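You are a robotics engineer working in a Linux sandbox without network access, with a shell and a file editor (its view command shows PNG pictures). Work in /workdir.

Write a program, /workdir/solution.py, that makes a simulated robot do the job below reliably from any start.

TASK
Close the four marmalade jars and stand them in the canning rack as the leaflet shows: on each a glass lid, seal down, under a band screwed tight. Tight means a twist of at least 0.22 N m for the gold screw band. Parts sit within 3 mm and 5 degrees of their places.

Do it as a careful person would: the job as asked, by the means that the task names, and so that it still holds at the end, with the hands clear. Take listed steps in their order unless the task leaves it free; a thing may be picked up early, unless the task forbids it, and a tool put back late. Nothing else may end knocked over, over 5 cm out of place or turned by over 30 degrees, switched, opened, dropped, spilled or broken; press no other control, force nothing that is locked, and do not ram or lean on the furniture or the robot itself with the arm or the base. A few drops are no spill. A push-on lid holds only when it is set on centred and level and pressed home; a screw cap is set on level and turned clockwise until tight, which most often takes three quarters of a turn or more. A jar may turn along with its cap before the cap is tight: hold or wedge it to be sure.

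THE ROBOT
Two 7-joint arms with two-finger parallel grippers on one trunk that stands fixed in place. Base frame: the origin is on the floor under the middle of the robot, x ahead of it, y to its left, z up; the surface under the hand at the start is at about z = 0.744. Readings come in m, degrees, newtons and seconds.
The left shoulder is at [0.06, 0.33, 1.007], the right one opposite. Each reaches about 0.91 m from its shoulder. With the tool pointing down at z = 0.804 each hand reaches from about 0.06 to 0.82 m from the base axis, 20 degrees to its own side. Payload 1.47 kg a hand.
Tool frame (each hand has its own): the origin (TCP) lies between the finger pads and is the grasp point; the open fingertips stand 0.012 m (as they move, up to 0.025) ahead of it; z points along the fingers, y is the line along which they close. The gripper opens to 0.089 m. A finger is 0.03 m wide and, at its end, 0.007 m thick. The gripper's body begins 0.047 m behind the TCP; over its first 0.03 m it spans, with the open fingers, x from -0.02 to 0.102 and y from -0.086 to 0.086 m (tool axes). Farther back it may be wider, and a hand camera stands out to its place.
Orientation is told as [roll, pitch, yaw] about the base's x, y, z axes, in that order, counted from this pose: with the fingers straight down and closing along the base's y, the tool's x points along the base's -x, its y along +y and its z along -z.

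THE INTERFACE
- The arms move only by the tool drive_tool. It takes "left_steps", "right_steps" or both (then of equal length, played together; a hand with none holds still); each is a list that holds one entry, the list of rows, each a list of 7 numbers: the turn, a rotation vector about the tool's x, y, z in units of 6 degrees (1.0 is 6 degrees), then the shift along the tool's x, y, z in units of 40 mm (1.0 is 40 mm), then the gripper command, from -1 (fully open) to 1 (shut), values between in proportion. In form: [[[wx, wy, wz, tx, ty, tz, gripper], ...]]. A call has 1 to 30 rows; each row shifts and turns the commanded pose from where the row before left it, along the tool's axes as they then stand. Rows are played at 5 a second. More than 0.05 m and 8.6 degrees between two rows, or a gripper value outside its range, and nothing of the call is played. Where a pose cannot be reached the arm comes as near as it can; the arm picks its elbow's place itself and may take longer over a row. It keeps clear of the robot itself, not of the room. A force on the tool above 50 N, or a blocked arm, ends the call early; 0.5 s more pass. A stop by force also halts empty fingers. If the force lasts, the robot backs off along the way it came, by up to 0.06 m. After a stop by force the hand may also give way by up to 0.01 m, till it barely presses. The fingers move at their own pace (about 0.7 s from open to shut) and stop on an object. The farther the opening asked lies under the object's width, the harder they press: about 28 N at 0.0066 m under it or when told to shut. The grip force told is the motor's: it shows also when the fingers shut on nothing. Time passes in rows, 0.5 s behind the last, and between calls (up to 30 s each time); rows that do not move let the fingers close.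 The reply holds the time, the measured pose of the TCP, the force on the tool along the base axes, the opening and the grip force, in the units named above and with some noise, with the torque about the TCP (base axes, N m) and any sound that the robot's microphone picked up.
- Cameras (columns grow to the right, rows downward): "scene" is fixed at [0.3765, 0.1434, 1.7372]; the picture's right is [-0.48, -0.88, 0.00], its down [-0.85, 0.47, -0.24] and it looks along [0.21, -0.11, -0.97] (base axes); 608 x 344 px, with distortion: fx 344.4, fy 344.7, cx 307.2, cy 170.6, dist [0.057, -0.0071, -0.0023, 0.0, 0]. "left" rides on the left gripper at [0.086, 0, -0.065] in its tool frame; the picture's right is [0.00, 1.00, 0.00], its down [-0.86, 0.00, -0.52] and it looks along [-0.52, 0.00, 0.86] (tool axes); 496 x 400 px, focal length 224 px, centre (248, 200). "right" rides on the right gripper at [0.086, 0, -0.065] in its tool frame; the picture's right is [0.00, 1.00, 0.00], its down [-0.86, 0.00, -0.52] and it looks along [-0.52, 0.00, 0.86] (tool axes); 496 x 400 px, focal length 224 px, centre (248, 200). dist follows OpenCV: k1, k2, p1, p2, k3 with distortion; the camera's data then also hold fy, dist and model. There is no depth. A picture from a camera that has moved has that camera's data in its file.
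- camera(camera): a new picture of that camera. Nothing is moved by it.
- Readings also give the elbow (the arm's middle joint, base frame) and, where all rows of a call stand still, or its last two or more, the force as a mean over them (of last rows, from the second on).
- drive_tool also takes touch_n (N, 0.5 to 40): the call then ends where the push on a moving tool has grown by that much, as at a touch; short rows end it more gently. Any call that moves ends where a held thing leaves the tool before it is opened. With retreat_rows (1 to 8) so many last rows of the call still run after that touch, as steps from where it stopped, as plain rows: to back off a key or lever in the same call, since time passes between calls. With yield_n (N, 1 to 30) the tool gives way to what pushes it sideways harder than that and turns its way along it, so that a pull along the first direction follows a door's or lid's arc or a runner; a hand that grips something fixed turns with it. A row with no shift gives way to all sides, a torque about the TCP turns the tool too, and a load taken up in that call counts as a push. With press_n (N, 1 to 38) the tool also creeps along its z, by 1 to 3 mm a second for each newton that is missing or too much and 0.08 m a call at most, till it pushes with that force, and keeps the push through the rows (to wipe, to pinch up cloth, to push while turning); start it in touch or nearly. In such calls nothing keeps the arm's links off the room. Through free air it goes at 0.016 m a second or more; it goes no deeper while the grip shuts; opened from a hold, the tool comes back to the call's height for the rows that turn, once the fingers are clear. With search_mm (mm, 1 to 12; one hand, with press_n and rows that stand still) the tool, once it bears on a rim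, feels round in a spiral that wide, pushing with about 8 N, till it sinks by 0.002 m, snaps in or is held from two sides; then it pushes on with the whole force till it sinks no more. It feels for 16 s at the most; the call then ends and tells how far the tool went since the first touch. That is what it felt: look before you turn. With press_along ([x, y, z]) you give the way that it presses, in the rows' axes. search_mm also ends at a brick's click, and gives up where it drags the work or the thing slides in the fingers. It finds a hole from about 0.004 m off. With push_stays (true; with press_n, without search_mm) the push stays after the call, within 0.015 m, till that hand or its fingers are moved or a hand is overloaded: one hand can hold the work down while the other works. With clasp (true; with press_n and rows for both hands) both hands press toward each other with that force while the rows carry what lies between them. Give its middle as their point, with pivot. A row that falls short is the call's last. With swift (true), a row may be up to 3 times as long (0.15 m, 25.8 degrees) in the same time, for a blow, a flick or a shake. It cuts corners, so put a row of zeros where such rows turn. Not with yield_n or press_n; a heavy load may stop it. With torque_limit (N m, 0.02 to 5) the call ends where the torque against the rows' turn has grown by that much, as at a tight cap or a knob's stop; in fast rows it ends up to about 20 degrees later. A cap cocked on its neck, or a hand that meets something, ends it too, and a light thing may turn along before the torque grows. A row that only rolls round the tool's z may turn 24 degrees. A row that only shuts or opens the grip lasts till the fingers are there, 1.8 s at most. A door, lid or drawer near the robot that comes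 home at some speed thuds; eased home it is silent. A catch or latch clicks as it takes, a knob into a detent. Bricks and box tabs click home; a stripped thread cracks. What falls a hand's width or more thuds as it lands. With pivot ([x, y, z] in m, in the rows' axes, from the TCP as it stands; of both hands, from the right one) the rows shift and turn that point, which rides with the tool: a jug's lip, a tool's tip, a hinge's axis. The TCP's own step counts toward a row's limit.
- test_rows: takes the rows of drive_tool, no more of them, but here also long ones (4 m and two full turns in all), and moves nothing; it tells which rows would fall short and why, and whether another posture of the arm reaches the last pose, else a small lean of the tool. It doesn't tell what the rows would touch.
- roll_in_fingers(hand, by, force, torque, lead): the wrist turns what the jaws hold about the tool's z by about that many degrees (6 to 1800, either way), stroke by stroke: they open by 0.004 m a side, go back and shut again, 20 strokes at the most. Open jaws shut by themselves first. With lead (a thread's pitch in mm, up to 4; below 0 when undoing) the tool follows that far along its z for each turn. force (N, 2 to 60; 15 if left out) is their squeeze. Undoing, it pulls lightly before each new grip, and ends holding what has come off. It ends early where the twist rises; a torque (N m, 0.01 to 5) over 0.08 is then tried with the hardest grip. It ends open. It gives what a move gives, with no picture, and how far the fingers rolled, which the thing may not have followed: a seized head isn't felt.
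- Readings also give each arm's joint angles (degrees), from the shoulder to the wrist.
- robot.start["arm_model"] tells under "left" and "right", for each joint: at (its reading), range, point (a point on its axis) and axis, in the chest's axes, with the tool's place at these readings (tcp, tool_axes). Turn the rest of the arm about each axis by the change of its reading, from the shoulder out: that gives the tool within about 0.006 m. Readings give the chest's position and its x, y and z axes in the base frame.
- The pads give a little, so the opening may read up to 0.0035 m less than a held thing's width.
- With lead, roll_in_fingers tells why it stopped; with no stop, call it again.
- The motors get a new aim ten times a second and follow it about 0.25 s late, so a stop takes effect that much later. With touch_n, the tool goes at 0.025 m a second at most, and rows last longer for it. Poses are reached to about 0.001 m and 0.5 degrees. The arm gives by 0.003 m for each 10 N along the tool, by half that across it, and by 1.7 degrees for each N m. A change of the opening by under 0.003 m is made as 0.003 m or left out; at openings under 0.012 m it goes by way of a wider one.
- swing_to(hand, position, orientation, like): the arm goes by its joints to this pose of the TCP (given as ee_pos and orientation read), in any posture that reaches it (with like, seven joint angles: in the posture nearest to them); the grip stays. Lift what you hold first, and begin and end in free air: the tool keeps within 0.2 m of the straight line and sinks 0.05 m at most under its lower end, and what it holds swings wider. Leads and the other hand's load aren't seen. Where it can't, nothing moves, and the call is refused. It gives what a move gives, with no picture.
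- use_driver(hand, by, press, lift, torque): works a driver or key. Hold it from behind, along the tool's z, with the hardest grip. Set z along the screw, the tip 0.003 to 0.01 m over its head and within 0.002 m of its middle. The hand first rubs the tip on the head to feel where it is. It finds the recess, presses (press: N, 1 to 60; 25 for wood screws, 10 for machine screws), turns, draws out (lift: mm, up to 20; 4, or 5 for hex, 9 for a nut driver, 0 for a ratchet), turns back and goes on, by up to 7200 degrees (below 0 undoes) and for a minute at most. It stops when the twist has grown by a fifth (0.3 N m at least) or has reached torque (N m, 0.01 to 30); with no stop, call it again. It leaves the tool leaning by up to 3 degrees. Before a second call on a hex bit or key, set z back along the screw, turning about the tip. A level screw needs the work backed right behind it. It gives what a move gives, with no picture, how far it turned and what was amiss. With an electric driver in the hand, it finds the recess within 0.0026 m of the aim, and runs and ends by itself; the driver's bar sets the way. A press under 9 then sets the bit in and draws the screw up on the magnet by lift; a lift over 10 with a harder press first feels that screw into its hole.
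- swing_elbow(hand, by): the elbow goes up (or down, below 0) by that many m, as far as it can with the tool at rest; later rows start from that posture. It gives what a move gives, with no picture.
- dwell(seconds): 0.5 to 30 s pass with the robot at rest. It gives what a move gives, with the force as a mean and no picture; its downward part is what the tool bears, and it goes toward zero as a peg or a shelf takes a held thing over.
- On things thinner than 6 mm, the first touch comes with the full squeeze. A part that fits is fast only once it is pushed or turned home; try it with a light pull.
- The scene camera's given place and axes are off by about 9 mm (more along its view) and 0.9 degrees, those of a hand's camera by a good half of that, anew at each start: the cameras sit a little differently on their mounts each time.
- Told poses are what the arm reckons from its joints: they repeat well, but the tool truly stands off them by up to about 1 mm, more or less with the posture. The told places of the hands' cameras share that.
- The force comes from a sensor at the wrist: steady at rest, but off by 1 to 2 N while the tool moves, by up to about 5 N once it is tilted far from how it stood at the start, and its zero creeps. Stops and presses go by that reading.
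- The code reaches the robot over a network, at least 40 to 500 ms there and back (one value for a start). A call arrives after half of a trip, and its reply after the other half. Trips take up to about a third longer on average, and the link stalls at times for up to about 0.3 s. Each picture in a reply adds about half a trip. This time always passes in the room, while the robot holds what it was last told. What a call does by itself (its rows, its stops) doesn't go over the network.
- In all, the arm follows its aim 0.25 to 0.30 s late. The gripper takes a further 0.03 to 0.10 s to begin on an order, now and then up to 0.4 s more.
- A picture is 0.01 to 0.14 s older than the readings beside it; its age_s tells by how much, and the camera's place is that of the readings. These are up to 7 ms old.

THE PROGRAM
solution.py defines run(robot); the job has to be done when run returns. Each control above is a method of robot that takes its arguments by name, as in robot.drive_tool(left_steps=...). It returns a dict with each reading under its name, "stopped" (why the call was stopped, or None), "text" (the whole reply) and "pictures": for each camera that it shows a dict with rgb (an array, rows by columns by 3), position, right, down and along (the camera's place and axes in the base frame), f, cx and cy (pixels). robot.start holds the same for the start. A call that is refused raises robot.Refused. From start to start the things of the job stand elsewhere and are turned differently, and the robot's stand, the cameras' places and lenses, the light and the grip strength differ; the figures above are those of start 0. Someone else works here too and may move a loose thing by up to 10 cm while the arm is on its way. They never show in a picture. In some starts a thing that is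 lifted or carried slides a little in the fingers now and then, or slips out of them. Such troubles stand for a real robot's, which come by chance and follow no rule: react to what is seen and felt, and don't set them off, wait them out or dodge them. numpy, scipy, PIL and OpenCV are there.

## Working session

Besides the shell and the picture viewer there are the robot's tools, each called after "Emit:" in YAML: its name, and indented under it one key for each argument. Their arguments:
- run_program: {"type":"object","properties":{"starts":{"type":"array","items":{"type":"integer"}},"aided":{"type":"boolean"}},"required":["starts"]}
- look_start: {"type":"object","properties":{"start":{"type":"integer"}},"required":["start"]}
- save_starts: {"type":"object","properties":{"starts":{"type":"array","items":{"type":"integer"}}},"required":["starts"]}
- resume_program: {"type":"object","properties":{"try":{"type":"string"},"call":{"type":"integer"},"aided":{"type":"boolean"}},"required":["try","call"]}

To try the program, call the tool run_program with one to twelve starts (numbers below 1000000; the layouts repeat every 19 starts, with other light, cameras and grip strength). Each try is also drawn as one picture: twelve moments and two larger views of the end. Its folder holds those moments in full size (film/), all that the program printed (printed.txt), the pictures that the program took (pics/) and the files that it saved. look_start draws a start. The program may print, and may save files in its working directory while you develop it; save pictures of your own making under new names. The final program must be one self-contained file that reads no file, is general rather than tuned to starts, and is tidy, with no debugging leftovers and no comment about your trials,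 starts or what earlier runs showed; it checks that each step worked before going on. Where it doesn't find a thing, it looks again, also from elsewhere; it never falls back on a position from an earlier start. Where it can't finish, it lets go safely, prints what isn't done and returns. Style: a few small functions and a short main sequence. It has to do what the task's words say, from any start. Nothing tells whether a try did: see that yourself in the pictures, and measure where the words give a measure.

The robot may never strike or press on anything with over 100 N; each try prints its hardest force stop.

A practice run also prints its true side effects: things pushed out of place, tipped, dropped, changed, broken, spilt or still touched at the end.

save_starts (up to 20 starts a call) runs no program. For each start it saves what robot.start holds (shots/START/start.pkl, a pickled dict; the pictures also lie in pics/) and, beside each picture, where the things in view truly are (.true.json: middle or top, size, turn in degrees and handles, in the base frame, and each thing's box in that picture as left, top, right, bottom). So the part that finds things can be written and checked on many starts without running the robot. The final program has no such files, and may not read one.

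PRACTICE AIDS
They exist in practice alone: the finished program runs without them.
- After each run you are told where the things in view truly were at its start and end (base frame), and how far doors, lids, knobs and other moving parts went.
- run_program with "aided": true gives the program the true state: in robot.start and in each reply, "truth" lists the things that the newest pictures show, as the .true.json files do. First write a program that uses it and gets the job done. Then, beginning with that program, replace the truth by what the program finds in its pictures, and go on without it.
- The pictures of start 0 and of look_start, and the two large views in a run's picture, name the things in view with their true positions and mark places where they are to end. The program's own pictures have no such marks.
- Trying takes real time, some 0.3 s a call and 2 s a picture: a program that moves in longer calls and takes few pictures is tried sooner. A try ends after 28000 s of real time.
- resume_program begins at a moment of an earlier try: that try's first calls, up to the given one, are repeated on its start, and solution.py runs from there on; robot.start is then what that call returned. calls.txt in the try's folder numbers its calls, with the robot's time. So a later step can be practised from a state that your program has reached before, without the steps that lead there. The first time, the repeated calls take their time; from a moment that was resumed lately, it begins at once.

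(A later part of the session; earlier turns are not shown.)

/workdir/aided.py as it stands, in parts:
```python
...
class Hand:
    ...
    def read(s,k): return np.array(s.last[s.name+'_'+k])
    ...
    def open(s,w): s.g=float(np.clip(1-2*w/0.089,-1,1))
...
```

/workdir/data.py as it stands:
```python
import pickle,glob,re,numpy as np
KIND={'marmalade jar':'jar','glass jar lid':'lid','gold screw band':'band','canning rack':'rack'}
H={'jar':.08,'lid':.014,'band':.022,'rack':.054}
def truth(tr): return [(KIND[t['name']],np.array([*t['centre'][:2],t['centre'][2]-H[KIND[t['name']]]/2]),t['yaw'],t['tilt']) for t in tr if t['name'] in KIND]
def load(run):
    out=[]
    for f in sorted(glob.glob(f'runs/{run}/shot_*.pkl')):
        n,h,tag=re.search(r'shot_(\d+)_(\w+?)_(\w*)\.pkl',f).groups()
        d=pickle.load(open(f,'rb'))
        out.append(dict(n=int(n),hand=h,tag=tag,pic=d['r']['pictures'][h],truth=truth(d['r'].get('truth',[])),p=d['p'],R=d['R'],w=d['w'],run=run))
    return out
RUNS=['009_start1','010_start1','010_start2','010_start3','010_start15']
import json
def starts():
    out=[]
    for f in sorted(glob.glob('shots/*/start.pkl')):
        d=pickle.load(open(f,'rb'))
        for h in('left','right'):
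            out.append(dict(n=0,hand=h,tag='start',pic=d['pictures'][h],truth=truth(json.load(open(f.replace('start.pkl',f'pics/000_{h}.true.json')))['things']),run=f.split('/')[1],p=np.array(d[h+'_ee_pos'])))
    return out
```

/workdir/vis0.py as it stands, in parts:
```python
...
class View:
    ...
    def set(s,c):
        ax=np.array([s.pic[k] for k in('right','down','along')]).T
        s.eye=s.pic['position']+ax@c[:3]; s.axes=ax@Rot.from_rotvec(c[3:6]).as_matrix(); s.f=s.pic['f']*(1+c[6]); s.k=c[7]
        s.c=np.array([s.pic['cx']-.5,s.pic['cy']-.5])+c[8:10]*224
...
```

```bash
cd /workdir && mkdir -p src && cat > src/a_vision.py <<'E'
"""Close four marmalade jars and stand them in the canning rack.

Each jar is brought to a free spot between the arms, where it gets a lid and a band. The left
hand holds it while the right hand tightens the band, and the right hand takes it to the rack.
Lengths are in metres and angles in degrees. A thing's "foot" is the middle of its underside.
"""
from collections import namedtuple
from itertools import combinations, product

import cv2
import numpy as np
from scipy.optimize import least_squares
from scipy.spatial.transform import Rotation

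# A round edge: its radius, its height on the camera's side and on the far side, and the
# mix of red, green and blue that is stronger inside it than outside.
Edge = namedtuple("Edge", "radius near far mix")
# Tints are rings about the axis, at the height of the edges: (radius, tint, least share).
Kind = namedtuple("Kind", "name radius height edges tints")
Thing = namedtuple("Thing", "kind foot")
Fit = namedtuple("Fit", "foot scale quality")

JAR = Kind("jar", 0.028, 0.080, [Edge(0.0206, 0.078, 0.072, (1, -0.5, -1))],
           [(0.016, "orange", 0.5), (0.040, "table", 0.2)])
LID = Kind("lid", 0.024, 0.014, [Edge(0.0236, 0.004, 0.013, (0.25, 0.75, -1))],
           [(0.018, "pale", 0.6), (0.008, "pale", 0.6), (0.033, "table", 0.3)])
BAND = Kind("band", 0.0285, 0.022,
            [Edge(0.0263, 0.022, 0.022, (1, 0, -0.5)), Edge(0.0186, 0.022, 0.022, (-1, 0, 0.5))],
            [(0.023, "gold", 0.45), (0.038, "table", 0.2)])
LIDDED = Kind("lidded jar", 0.028, 0.090, [Edge(0.0236, 0.079, 0.088, (0.25, 0.75, -1))],
              LID.tints)
CLOSED = Kind("closed jar", 0.0285, 0.095, [Edge(0.0188, 0.091, 0.090, (-0.3, 0, 1))],
              [(0.013, "pale", 0.6), (0.023, "gold", 0.45)])
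RACK = Kind("rack", 0.118, 0.055, [], [])

PLATE_RADIUS, PLATE_TOP, HOLE_PITCH, CUP_CIRCLE = 0.106, 0.004, 0.01268, 0.0665
UP = np.array([0.0, 0.0, 1.0])


class Mishap(Exception):
    """A step did not work out."""


def way(heading):
    """Level unit vectors for one or more headings."""
    angle = np.radians(heading)
    return np.stack([np.cos(angle), np.sin(angle), 0 * angle], axis=-1)


def apart(a, b):
    """Level distance between points."""
    return np.linalg.norm(np.subtract(a, b)[..., :2], axis=-1)


def face(kind):
    """From a thing's foot to the middle of its visible edges."""
    return UP * (kind.edges[0].near + kind.edges[0].far) / 2


SPOKES = way(np.arange(0, 360, 6))


# ---------------------------------------------------------------- seeing

def camera_pose(picture, mount):
    """The camera's place and axes, corrected by the shift and turn of its mount."""
    axes = np.column_stack([picture[key] for key in ("right", "down", "along")])
    return picture["position"] + axes @ mount[:3], axes @ Rotation.from_rotvec(mount[3:]).as_matrix()


def tints(colour):
    """Sort colours, given relative to the table's, into classes."""
    red, green, blue = np.moveaxis(colour + 0.05, -1, 0)
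    return {"table": (green < 1.11 * blue) & (red < 1.25 * blue) & (blue > 0.3),
            "pale": (green > 1.11 * blue) & (red < 2.2 * blue) & (green > 0.7),
            "gold": (green > 1.42 * blue) & (red < 1.85 * green),
            "orange": (green > 1.35 * blue) & (red > 1.55 * green)}


class View:
    """A hand camera's picture, read at points of the base frame."""

    def __init__(self, picture, mount):
        rgb = picture["rgb"].astype(np.float32)
        bluish = (rgb[..., 2] > 1.05 * rgb[..., 0]) & (rgb[..., 2] > 50)
        self.colour = rgb / (np.median(rgb[bluish], axis=0) if bluish.any() else 100)
        self.eye, self.axes = camera_pose(picture, mount)
        self.focal, self.centre = picture["f"], (picture["cx"] - 0.5, picture["cy"] - 0.5)

    def sample(self, points):
        """Colours at a grid of points; NaN outside the picture."""
        local = (points - self.eye) @ self.axes
        pixels = local[..., :2] / np.maximum(local[..., 2:], 0.01) * self.focal + self.centre
        return cv2.remap(self.colour, pixels.astype(np.float32), None, cv2.INTER_LINEAR,
                         borderValue=[np.nan] * 3)

    def plan(self, z, slope, step):
        """Points and colours of the level plane at z, out to a slope of the line of sight."""
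        half = max(slope * (self.eye[2] - z), 0.05)
        x, y = np.meshgrid(*[np.arange(-half, half, step)] * 2)
        points = np.dstack([self.eye[0] + x, self.eye[1] + y, z + 0 * x])
        return points, cv2.GaussianBlur(self.sample(points), (3, 3), 0.7)

    def share(self, thing, radius, tint):
        """The share of a ring about the thing's axis that has this tint."""
        ring = thing.foot + face(thing.kind) + radius * SPOKES
        return tints(self.sample(ring[None]))[tint].mean()


def edge_strengths(view, edge, foot, scale, offsets):
    """How sharply the edge's colour mix falls off, for each spoke and offset along it."""
    rim = foot + edge.radius * scale * SPOKES
    rim[:, 2] += np.where(np.sum((view.eye - rim) * SPOKES, axis=1) > 0, edge.near, edge.far)
    mix = view.sample(rim[:, None] + offsets[:, None] * SPOKES[:, None]) @ np.float32(edge.mix)
    fall = cv2.filter2D(cv2.GaussianBlur(mix, (9, 1), 2), -1, np.float32([[1, 0, 0, 0, 0, 0, -1]]))
    return np.nan_to_num(fall).clip(0)


def fit_edges(view, thing, slack):
    """Shift and scale a thing's edges onto those in the picture."""
    kind, foot, scale = thing.kind, thing.foot, 1.0
    pixel = max(np.linalg.norm(foot + face(kind) - view.eye) / view.focal, 0.0008)
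    moves = np.vstack([np.c_[SPOKES[:, :2], np.full(len(SPOKES), e.radius)] for e in kind.edges])
    spokes = np.arange(len(moves))
    offsets = np.arange(-0.025, 0.025, pixel / 4)
    for span, grow in ((0.012, slack), (0.004, slack / 2), (0.001, 0.01)):
        strength = np.vstack([edge_strengths(view, e, foot, scale, offsets) for e in kind.edges])
        trials = np.mgrid[-span:span:21j, -span:span:21j, -grow:grow:7j].reshape(3, -1).T
        met = strength[spokes, np.rint((trials @ moves.T - offsets[0]) * 4 / pixel).astype(int)]
        best = trials[np.mean(met / (met + 0.15), axis=1).argmax()]
        for _ in range(5):
            beside = (offsets - (moves @ best)[:, None]) / pixel
            pull = strength ** 2 * np.exp(-beside ** 2 / 2.5)
            miss = np.sum(pull * beside, axis=1) / (pull.sum(axis=1) + 1e-9)
            met = strength[spokes, np.abs(beside).argmin(axis=1)]
            weight = met / (met + 0.1) / (1 + 9 * miss ** 2)
            best = best + np.linalg.lstsq(moves * weight[:, None], miss * pixel * weight, 1e-4)[0]
        foot, scale = foot + [best[0], best[1], 0], scale + best[2]
    return Fit(foot, scale, np.mean((met > 0.05) & (np.abs(miss) < 0.45)))


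def detect(view, kind, table, slack=0.1):
    """Fits of all things of a kind that stand on the table in this view."""
    points, colour = view.plan(table + face(kind)[2], 1.3, 0.002)
    classes, score = tints(colour), 1.0
    for radius, tint, least in kind.tints:
        ring = np.float32(np.abs(np.hypot(*np.mgrid[-22:23, -22:23]) - radius / 0.002) < 1.3)
        share = cv2.filter2D(np.float32(classes[tint]), -1, ring / ring.sum())
        score = score * share * (share > 0.8 * least)
    found = []
    while score.max() > 0:
        guess = points.reshape(-1, 3)[score.argmax()] - face(kind)
        score[apart(points, guess) < 0.015] = 0
        fit = fit_edges(view, Thing(kind, guess), slack)
        if (fit.quality > 0.65 and abs(fit.scale - 1) < slack
                and all(apart(fit.foot, other.foot) > 0.03 for other in found)
                and all(view.share(Thing(kind, fit.foot), radius * fit.scale, tint) > least
                        for radius, tint, least in kind.tints)):
            found.append(fit)
            score[apart(points, fit.foot) < 0.035] = 0
    return found


def detect_rack(view, table):
    """The rack's foot and turn, from the lattice of its holes and its plate's rim; or None."""
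    points, colour = view.plan(table + PLATE_TOP, 1.1, 0.001)
    light = np.nan_to_num(colour[..., 0])
    around = cv2.erode(light, cv2.circle(np.zeros((9, 9), np.uint8), (4, 4), 4, 1))
    holes = points[(light < 0.75 * around) & (around > 0.6)]
    if len(holes) < 60:
        return None
    turns = np.arange(-45, 45, 0.25)
    lines = np.stack([way(turns), way(turns + 90)], axis=1)
    waves = np.exp(2j * np.pi / HOLE_PITCH * lines @ holes.T).mean(axis=-1)
    best = np.abs(waves).min(axis=1).argmax()
    if np.abs(waves[best]).min() < 0.35:
        return None
    # The plate's middle lies between four holes: take the cell from which its rim is met.
    cells = np.mgrid[-9:10, -9:10].reshape(2, -1).T + np.angle(waves[best]) / (2 * np.pi) + 0.5
    cells += np.rint(lines[best] @ np.median(holes, axis=0) / HOLE_PITCH)
    feet = cells @ lines[best] * HOLE_PITCH + UP * table
    inside, outside = (tints(view.sample(feet[:, None] + UP * PLATE_TOP / 2 + radius * SPOKES))
                       for radius in (PLATE_RADIUS - 0.003, PLATE_RADIUS + 0.003))
    rim = np.mean(inside["pale"] & outside["table"], axis=1)
    return (feet[rim.argmax()], turns[best]) if rim.max() > 0.22 else None


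def fit_mounts(shots, unknowns, slack, gate):
    """Improve both cameras' mounts and the table's height (6 + 6 + 1 unknowns), so that
    lids and bands have their true size and the same place in all (camera, picture) shots."""
    marks = []
    for camera, picture in shots:
        view = View(picture, unknowns[6 * camera:6 * camera + 6])
        marks += [(kind, camera, picture, (fit.foot + face(kind) - view.eye) @ view.axes / fit.scale)
                  for kind in (LID, BAND) for fit in detect(view, kind, unknowns[12], slack)
                  if fit.quality > 0.8]

    def locate(values):
        places, sizes = [], []
        for kind, camera, picture, ray in marks:
            eye, axes = camera_pose(picture, values[6 * camera:6 * camera + 6])
            sizes.append((values[12] + face(kind)[2] - eye[2]) / (axes[2] @ ray))
            places.append(eye + sizes[-1] * axes @ ray)
        return np.array(places), np.array(sizes)

    def errors(values):
        places, sizes = locate(values)
        return np.r_[(places[first] - places[second])[:, :2].ravel() / 0.001, (sizes - 1) / 0.01,
                     values[:12] / 0.02]

    places, _ = locate(unknowns)
    pairs = [(i, j) for i, j in combinations(range(len(marks)), 2)
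             if marks[i][0] is marks[j][0] and apart(places[i], places[j]) < gate]
    if min(sum(marks[i][1] == marks[j][1] == camera for i, j in pairs) for camera in (0, 1)) < 8:
        raise Mishap("too few lids and bands were seen to calibrate the cameras")
    first, second = np.transpose(pairs)
    return least_squares(errors, unknowns, loss="cauchy", f_scale=gate / 0.005, x_scale=0.01).x


def calibration(shots, table):
    """Both cameras' mounts and the table's height, from coarse to fine."""
    unknowns = np.r_[np.zeros(12), table]
    for slack, gate in ((0.2, 0.04), (0.1, 0.015), (0.06, 0.005)):
        unknowns = fit_mounts(shots, unknowns, slack, gate)
    return unknowns[:6], unknowns[6:12], unknowns[12]
E
cat > t10.py <<'E'
import sys,time; sys.path.insert(0,'src')
from data import *
from a_vision import *
import collections
np.set_printoptions(precision=2,suppress=True,linewidth=200)
CAL=pickle.load(open('cal.pkl','rb'))
KS=(JAR,LID,BAND,LIDDED,CLOSED)
def standing(s,T):
    out=[]
    for k,p,_,_ in s['truth']:
        if k=='rack' or p[2]>T+.007: continue
        n=len([t for t in s['truth'] if apart(t[1],p)<.005 and t[1][2]<T+.09])
        out.append(({'lid':LID,'band':BAND}.get(k) or [JAR,LIDDED,CLOSED][n-1],p))
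    return out
D=collections.defaultdict(list)
for r in RUNS[1:]:
    S=load(r); T0=S[0]['truth'][0][1][2]; t=time.process_time()
    l,rr,T=calibration([(int(s['hand']=='right'),s['pic']) for s in S if s['tag']=='cal'],.744); M={'left':l,'right':rr}
    print(r,'cpu %.1f'%(time.process_time()-t),'dT %.2f'%((T-T0)*1e3),(l-CAL[r,'left'][:6])*1e3,(rr-CAL[r,'right'][:6])*1e3)
    t=time.process_time()
    for s in S:
        if s['tag']=='side': continue
        v=View(s['pic'],M[s['hand']]); tr=standing(s,T0)
        for k in KS:
            F=detect(v,k,T)
            for f in F:
                c=[p for kk,p in tr if kk is k and apart(p,f.foot)<.006]
                if not c: print('  FALSE',s['n'],s['tag'],k.name,f)
                else: D[k.name].append([apart(c[0],f.foot)*1e3,f.scale,f.quality])
            for kk,p in tr:
                q=(p+face(kk)-v.eye)@v.axes; q=q[:2]/q[2]
                if kk is k and abs(q[0])<.8 and -.65<q[1]<(.0 if abs(q[0])>.1 else .4) and not any(apart(p,f.foot)<.006 for f in F): print('  MISS',s['n'],s['tag'],k.name,q,fit_edges(v,Thing(k,p),.1)[1:],[v.share(Thing(k,p),a,b) for a,b,_ in k.tints])
        if s['tag'] in('overrack','inrack') or s['n'] in(5,6,11,12):
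            x=detect_rack(v,T); k,p,yaw,_=[t for t in s['truth'] if t[0]=='rack'][0]
            if x is None or apart(x[0],p)>.002: print('  RACK',s['n'],s['tag'],x,p)
            else: D['rack'].append([apart(x[0],p)*1e3,x[1]-yaw-90,0])
    print(' cpu/pic %.2f'%((time.process_time()-t)/len(S)))
for k,a in D.items(): print(k,len(a),*np.percentile(a,[0,10,50,90,100],axis=0).T)
E
export OMP_NUM_THREADS=1; time python3 t10.py
```

```text
010_start1 cpu 24.6 dT -1.26 [-0.26  0.49 -0.22  1.99  0.68  1.6 ] [-0.48  0.17 -0.32  0.66  1.75  2.06]
  MISS 3 cal band [-0.08  0.36] (np.float64(1.0364868468993995), np.float64(0.5)) [np.float64(1.0), np.float64(0.6333333333333333)]
  MISS 4 cal band [ 0.7  -0.06] (np.float64(1.0206552868688907), np.float64(0.525)) [np.float64(1.0), np.float64(0.75)]
  FALSE 7 cal jar Fit(foot=array([ 0.48, -0.09,  0.73]), scale=np.float64(0.9981687628728935), quality=np.float64(1.0))
  FALSE 15 heldjar jar Fit(foot=array([ 0.48, -0.08,  0.73]), scale=np.float64(1.0283417432937156), quality=np.float64(0.8833333333333333))
  FALSE 16 jarW jar Fit(foot=array([ 0.48, -0.08,  0.73]), scale=np.float64(1.0295098265986289), quality=np.float64(0.8666666666666667))
  FALSE 30 pickjar jar Fit(foot=array([ 0.48, -0.08,  0.73]), scale=np.float64(1.0281299026128103), quality=np.float64(0.85))
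 cpu/pic 0.80
010_start2 cpu 23.5 dT -1.20 [-1.87  0.41  0.49  3.46  3.42 -0.95] [ 0.94 -0.49  0.41  1.09 -2.86  0.84]
  FALSE 9 cal jar Fit(foot=array([ 0.63, -0.17,  0.73]), scale=np.float64(1.0267064234251706), quality=np.float64(0.7))
  FALSE 15 heldjar jar Fit(foot=array([ 0.46, -0.04,  0.73]), scale=np.float64(1.0208184588966815), quality=np.float64(1.0))
  FALSE 16 jarW jar Fit(foot=array([ 0.46, -0.04,  0.73]), scale=np.float64(1.019601022474548), quality=np.float64(1.0))
  MISS 36 liftlid lid [-0.02  0.31] (np.float64(1.1962324102676425), np.float64(0.13333333333333333)) [np.float64(1.0), np.float64(1.0), np.float64(0.0)]
  RACK 47 inrack None [0.68 0.02 0.73]
  FALSE 57 pickband jar Fit(foot=array([ 0.64, -0.17,  0.73]), scale=np.float64(0.9596453212048617), quality=np.float64(0.7833333333333333))
  FALSE 58 liftband jar Fit(foot=array([ 0.64, -0.17,  0.73]), scale=np.float64(0.9485573252862312), quality=np.float64(0.75))
 cpu/pic 0.63
010_start3 cpu 23.4 dT -0.04 [ 0.43 -0.1  -0.32 -2.   -0.29 -1.73] [ 0.27  1.09 -0.62  1.5  -0.47 -2.47]
  FALSE 7 cal jar Fit(foot=array([ 0.47, -0.08,  0.73]), scale=np.float64(1.0039235968679303), quality=np.float64(1.0))
  FALSE 21 pickband jar Fit(foot=array([ 0.46, -0.07,  0.73]), scale=np.float64(0.9663499133475247), quality=np.float64(0.9166666666666666))
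  FALSE 39 pickband jar Fit(foot=array([ 0.54, -0.2 ,  0.73]), scale=np.float64(0.9916468909387175), quality=np.float64(0.6833333333333333))
  MISS 58 liftband band [-0.03  0.22] (np.float64(1.0085223446501697), np.float64(0.4583333333333333)) [np.float64(1.0), np.float64(0.31666666666666665)]
 cpu/pic 0.61
010_start15 cpu 19.8 dT -0.94 [ 0.07  0.2  -0.13  0.59  0.19 -0.38] [ 0.21  0.7  -0.16  2.01 -0.41 -0.48]
  FALSE 7 cal jar Fit(foot=array([ 0.53, -0.1 ,  0.74]), scale=np.float64(1.0072537141765079), quality=np.float64(0.7833333333333333))
  FALSE 9 cal jar Fit(foot=array([ 0.55, -0.13,  0.74]), scale=np.float64(0.9728912719215035), quality=np.float64(1.0))
  FALSE 16 jarW jar Fit(foot=array([ 0.54, -0.09,  0.74]), scale=np.float64(1.0291072432867114), quality=np.float64(0.6666666666666666))
  MISS 22 liftband band [-0.06  0.27] (np.float64(1.028410202118307), np.float64(0.21666666666666667)) [np.float64(1.0), np.float64(0.26666666666666666)]
  RACK 29 inrack None [ 0.74 -0.06  0.74]
  RACK 49 inrack None [ 0.74 -0.06  0.74]
 cpu/pic 0.65
lid 242 [0.03 0.25 0.9  1.78 3.35] [0.92 0.99 1.   1.01 1.04] [0.67 0.87 0.98 1.   1.  ]
band 160 [0.04 0.3  0.65 1.24 2.27] [0.98 1.   1.   1.   1.01] [0.66 0.78 1.   1.   1.  ]
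rack 31 [0.15 0.23 0.57 1.61 1.74] [-0.75 -0.5   0.    0.25  0.25] [0. 0. 0. 0. 0.]
jar 59 [0.18 0.32 0.94 1.9  5.32] [0.93 0.99 1.01 1.06 1.09] [0.75 0.83 0.98 1.   1.  ]
lidded jar 18 [0.05 0.3  0.78 1.11 1.28] [0.99 0.99 1.   1.   1.01] [0.72 0.73 0.79 0.98 1.  ]
closed jar 41 [0.08 0.26 0.74 3.11 4.58] [0.99 0.99 1.02 1.03 1.03] [0.88 0.97 1.   1.   1.  ]
real	3m51.065s
user	3m48.863s
sys	0m0.893s
```

```bash
cd /workdir && python3 - <<'E'
s=open('src/a_vision.py').read()
s=s.replace('''[(0.016, "orange", 0.5), (0.040, "table", 0.2)])''','''[(0.016, "orange", 0.5), (0.006, "orange", 0.5), (0.040, "table", 0.2)])''')
s=s.replace('''    if len(holes) < 60:
        return None
''','')
s=s.replace('holes.T).mean(axis=-1)','holes.T).sum(axis=-1)').replace('np.abs(waves[best]).min() < 0.35','np.abs(waves[best]).min() < 70')
s=s.replace('np.mgrid[-9:10, -9:10]','np.mgrid[-20:21, -20:21]').replace('np.median(holes, axis=0)','view.eye')
open('src/a_vision.py','w').write(s)
s=open('t10.py').read()
s=s.replace("        if s['tag'] in('overrack'","""        if s['tag'] in('heldlid','heldband'):
            k,tk=(LID,JAR) if s['tag']=='heldlid' else (BAND,LIDDED)
            hp=min([t[1] for t in s['truth'] if t[0]==k.name],key=lambda p:np.linalg.norm(p-s['p'])); tp=min([p for kk,p in tr if kk is tk],key=lambda p:apart(p,hp))
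            f=fit_edges(v,Thing(k,hp+UP*(T-T0)),.1); g=fit_edges(v,Thing(tk,tp+UP*(T-T0)),.1)
            print('  REL',s['tag'],((f.foot-hp)@s['R'])[:2]*1e3,((g.foot-tp)@s['R'])[:2]*1e3,((g.foot-tp-f.foot+hp)@s['R'])[:2]*1e3,np.array(f[1:]),np.array(g[1:]))
        if s['tag'] in('overrack'""").replace("print('  MISS'","0 and print('  MISS'")
open('t10.py','w').write(s)
E
export OMP_NUM_THREADS=1; time python3 t10.py
```

```text
010_start1 cpu 23.1 dT -1.26 [-0.26  0.49 -0.22  1.99  0.68  1.6 ] [-0.48  0.17 -0.32  0.66  1.75  2.06]
  RACK 6 cal None [ 0.71 -0.07  0.73]
  REL heldlid [-1.74  0.54] [ 0.13 -0.26] [ 1.87 -0.79] [1.03 0.92] [1.02 0.98]
  REL heldband [-1.29 -0.21] [-0.12  0.43] [1.17 0.64] [1.02 0.81] [1.01 0.85]
 cpu/pic 0.75
010_start2 cpu 21.6 dT -1.20 [-1.87  0.41  0.49  3.46  3.42 -0.95] [ 0.94 -0.49  0.41  1.09 -2.86  0.84]
  REL heldlid [-0.91 -0.45] [ 0.12 -0.91] [ 1.03 -0.46] [1.03 0.85] [1.01 0.83]
  REL heldband [ 0.   -0.03] [0.62 0.18] [0.62 0.21] [1.02 0.86] [1.01 0.8 ]
  REL heldlid [-0.99 -0.14] [-0.02 -0.31] [ 0.96 -0.16] [1.01 0.88] [1.01 0.78]
  REL heldband [-0.54  0.56] [0.86 0.19] [ 1.41 -0.38] [1.   0.95] [1.   0.78]
  REL heldlid [-1.15 -0.71] [-0.38 -0.52] [0.77 0.19] [1.02 0.88] [1.01 0.83]
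  REL heldband [-0.74 -0.31] [0.09 0.86] [0.83 1.18] [1.01 0.94] [1.01 0.75]
 cpu/pic 0.54
010_start3 cpu 22.5 dT -0.04 [ 0.43 -0.1  -0.32 -2.   -0.29 -1.73] [ 0.27  1.09 -0.62  1.5  -0.47 -2.47]
  RACK 6 cal None [ 0.68 -0.05  0.73]
  REL heldlid [-1.87 -0.45] [0.28 0.69] [2.15 1.14] [1.02 0.88] [1.06 0.77]
  REL heldband [-0.81  0.23] [0.46 0.25] [1.27 0.02] [1.02 0.9 ] [1.   0.77]
  REL heldlid [-1.47 -0.35] [ 0.1  -0.44] [ 1.57 -0.09] [1.02 0.87] [1.02 0.83]
  REL heldband [-1.37  0.43] [-1.51  0.02] [-0.14 -0.41] [1.01 0.99] [1.   0.82]
  REL heldlid [-2.44  0.31] [-0.42  0.28] [ 2.02 -0.04] [1.04 0.8 ] [1.02 0.8 ]
  REL heldband [-1.21  0.06] [-0.63  0.26] [0.57 0.2 ] [1.01 0.98] [1.   0.77]
 cpu/pic 0.62
010_start15 cpu 18.7 dT -0.94 [ 0.07  0.2  -0.13  0.59  0.19 -0.38] [ 0.21  0.7  -0.16  2.01 -0.41 -0.48]
  RACK 6 cal None [ 0.74 -0.06  0.74]
  REL heldlid [-1.39 -0.22] [-0.22  0.21] [1.17 0.44] [1.02 0.85] [1.02 0.93]
  REL heldband [-1.84 -0.23] [-0.17 -0.49] [ 1.66 -0.26] [1.01 0.76] [1.01 0.88]
  REL heldlid [-1.3   0.21] [-0.26  0.19] [ 1.04 -0.02] [1.02 0.92] [1.02 0.93]
  REL heldband [-2.62  0.45] [0.06 0.43] [ 2.68 -0.02] [1.03 0.88] [1.01 0.93]
 cpu/pic 0.61
lid 242 [0.03 0.25 0.9  1.78 3.35] [0.92 0.99 1.   1.01 1.04] [0.67 0.87 0.98 1.   1.  ]
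band 160 [0.04 0.3  0.65 1.24 2.27] [0.98 1.   1.   1.   1.01] [0.66 0.78 1.   1.   1.  ]
rack 31 [0.15 0.23 0.57 1.61 1.92] [-0.75 -0.5  -0.25  0.25  0.25] [0. 0. 0. 0. 0.]
jar 59 [0.18 0.32 0.94 1.9  5.32] [0.95 0.99 1.01 1.06 1.09] [0.75 0.83 0.98 1.   1.  ]
lidded jar 18 [0.05 0.3  0.78 1.11 1.28] [0.99 0.99 1.   1.   1.01] [0.72 0.73 0.79 0.98 1.  ]
closed jar 41 [0.08 0.26 0.74 3.11 4.58] [0.99 0.99 1.02 1.03 1.03] [0.88 0.97 1.   1.   1.  ]
real	3m35.644s
user	3m34.903s
sys	0m0.652s
```

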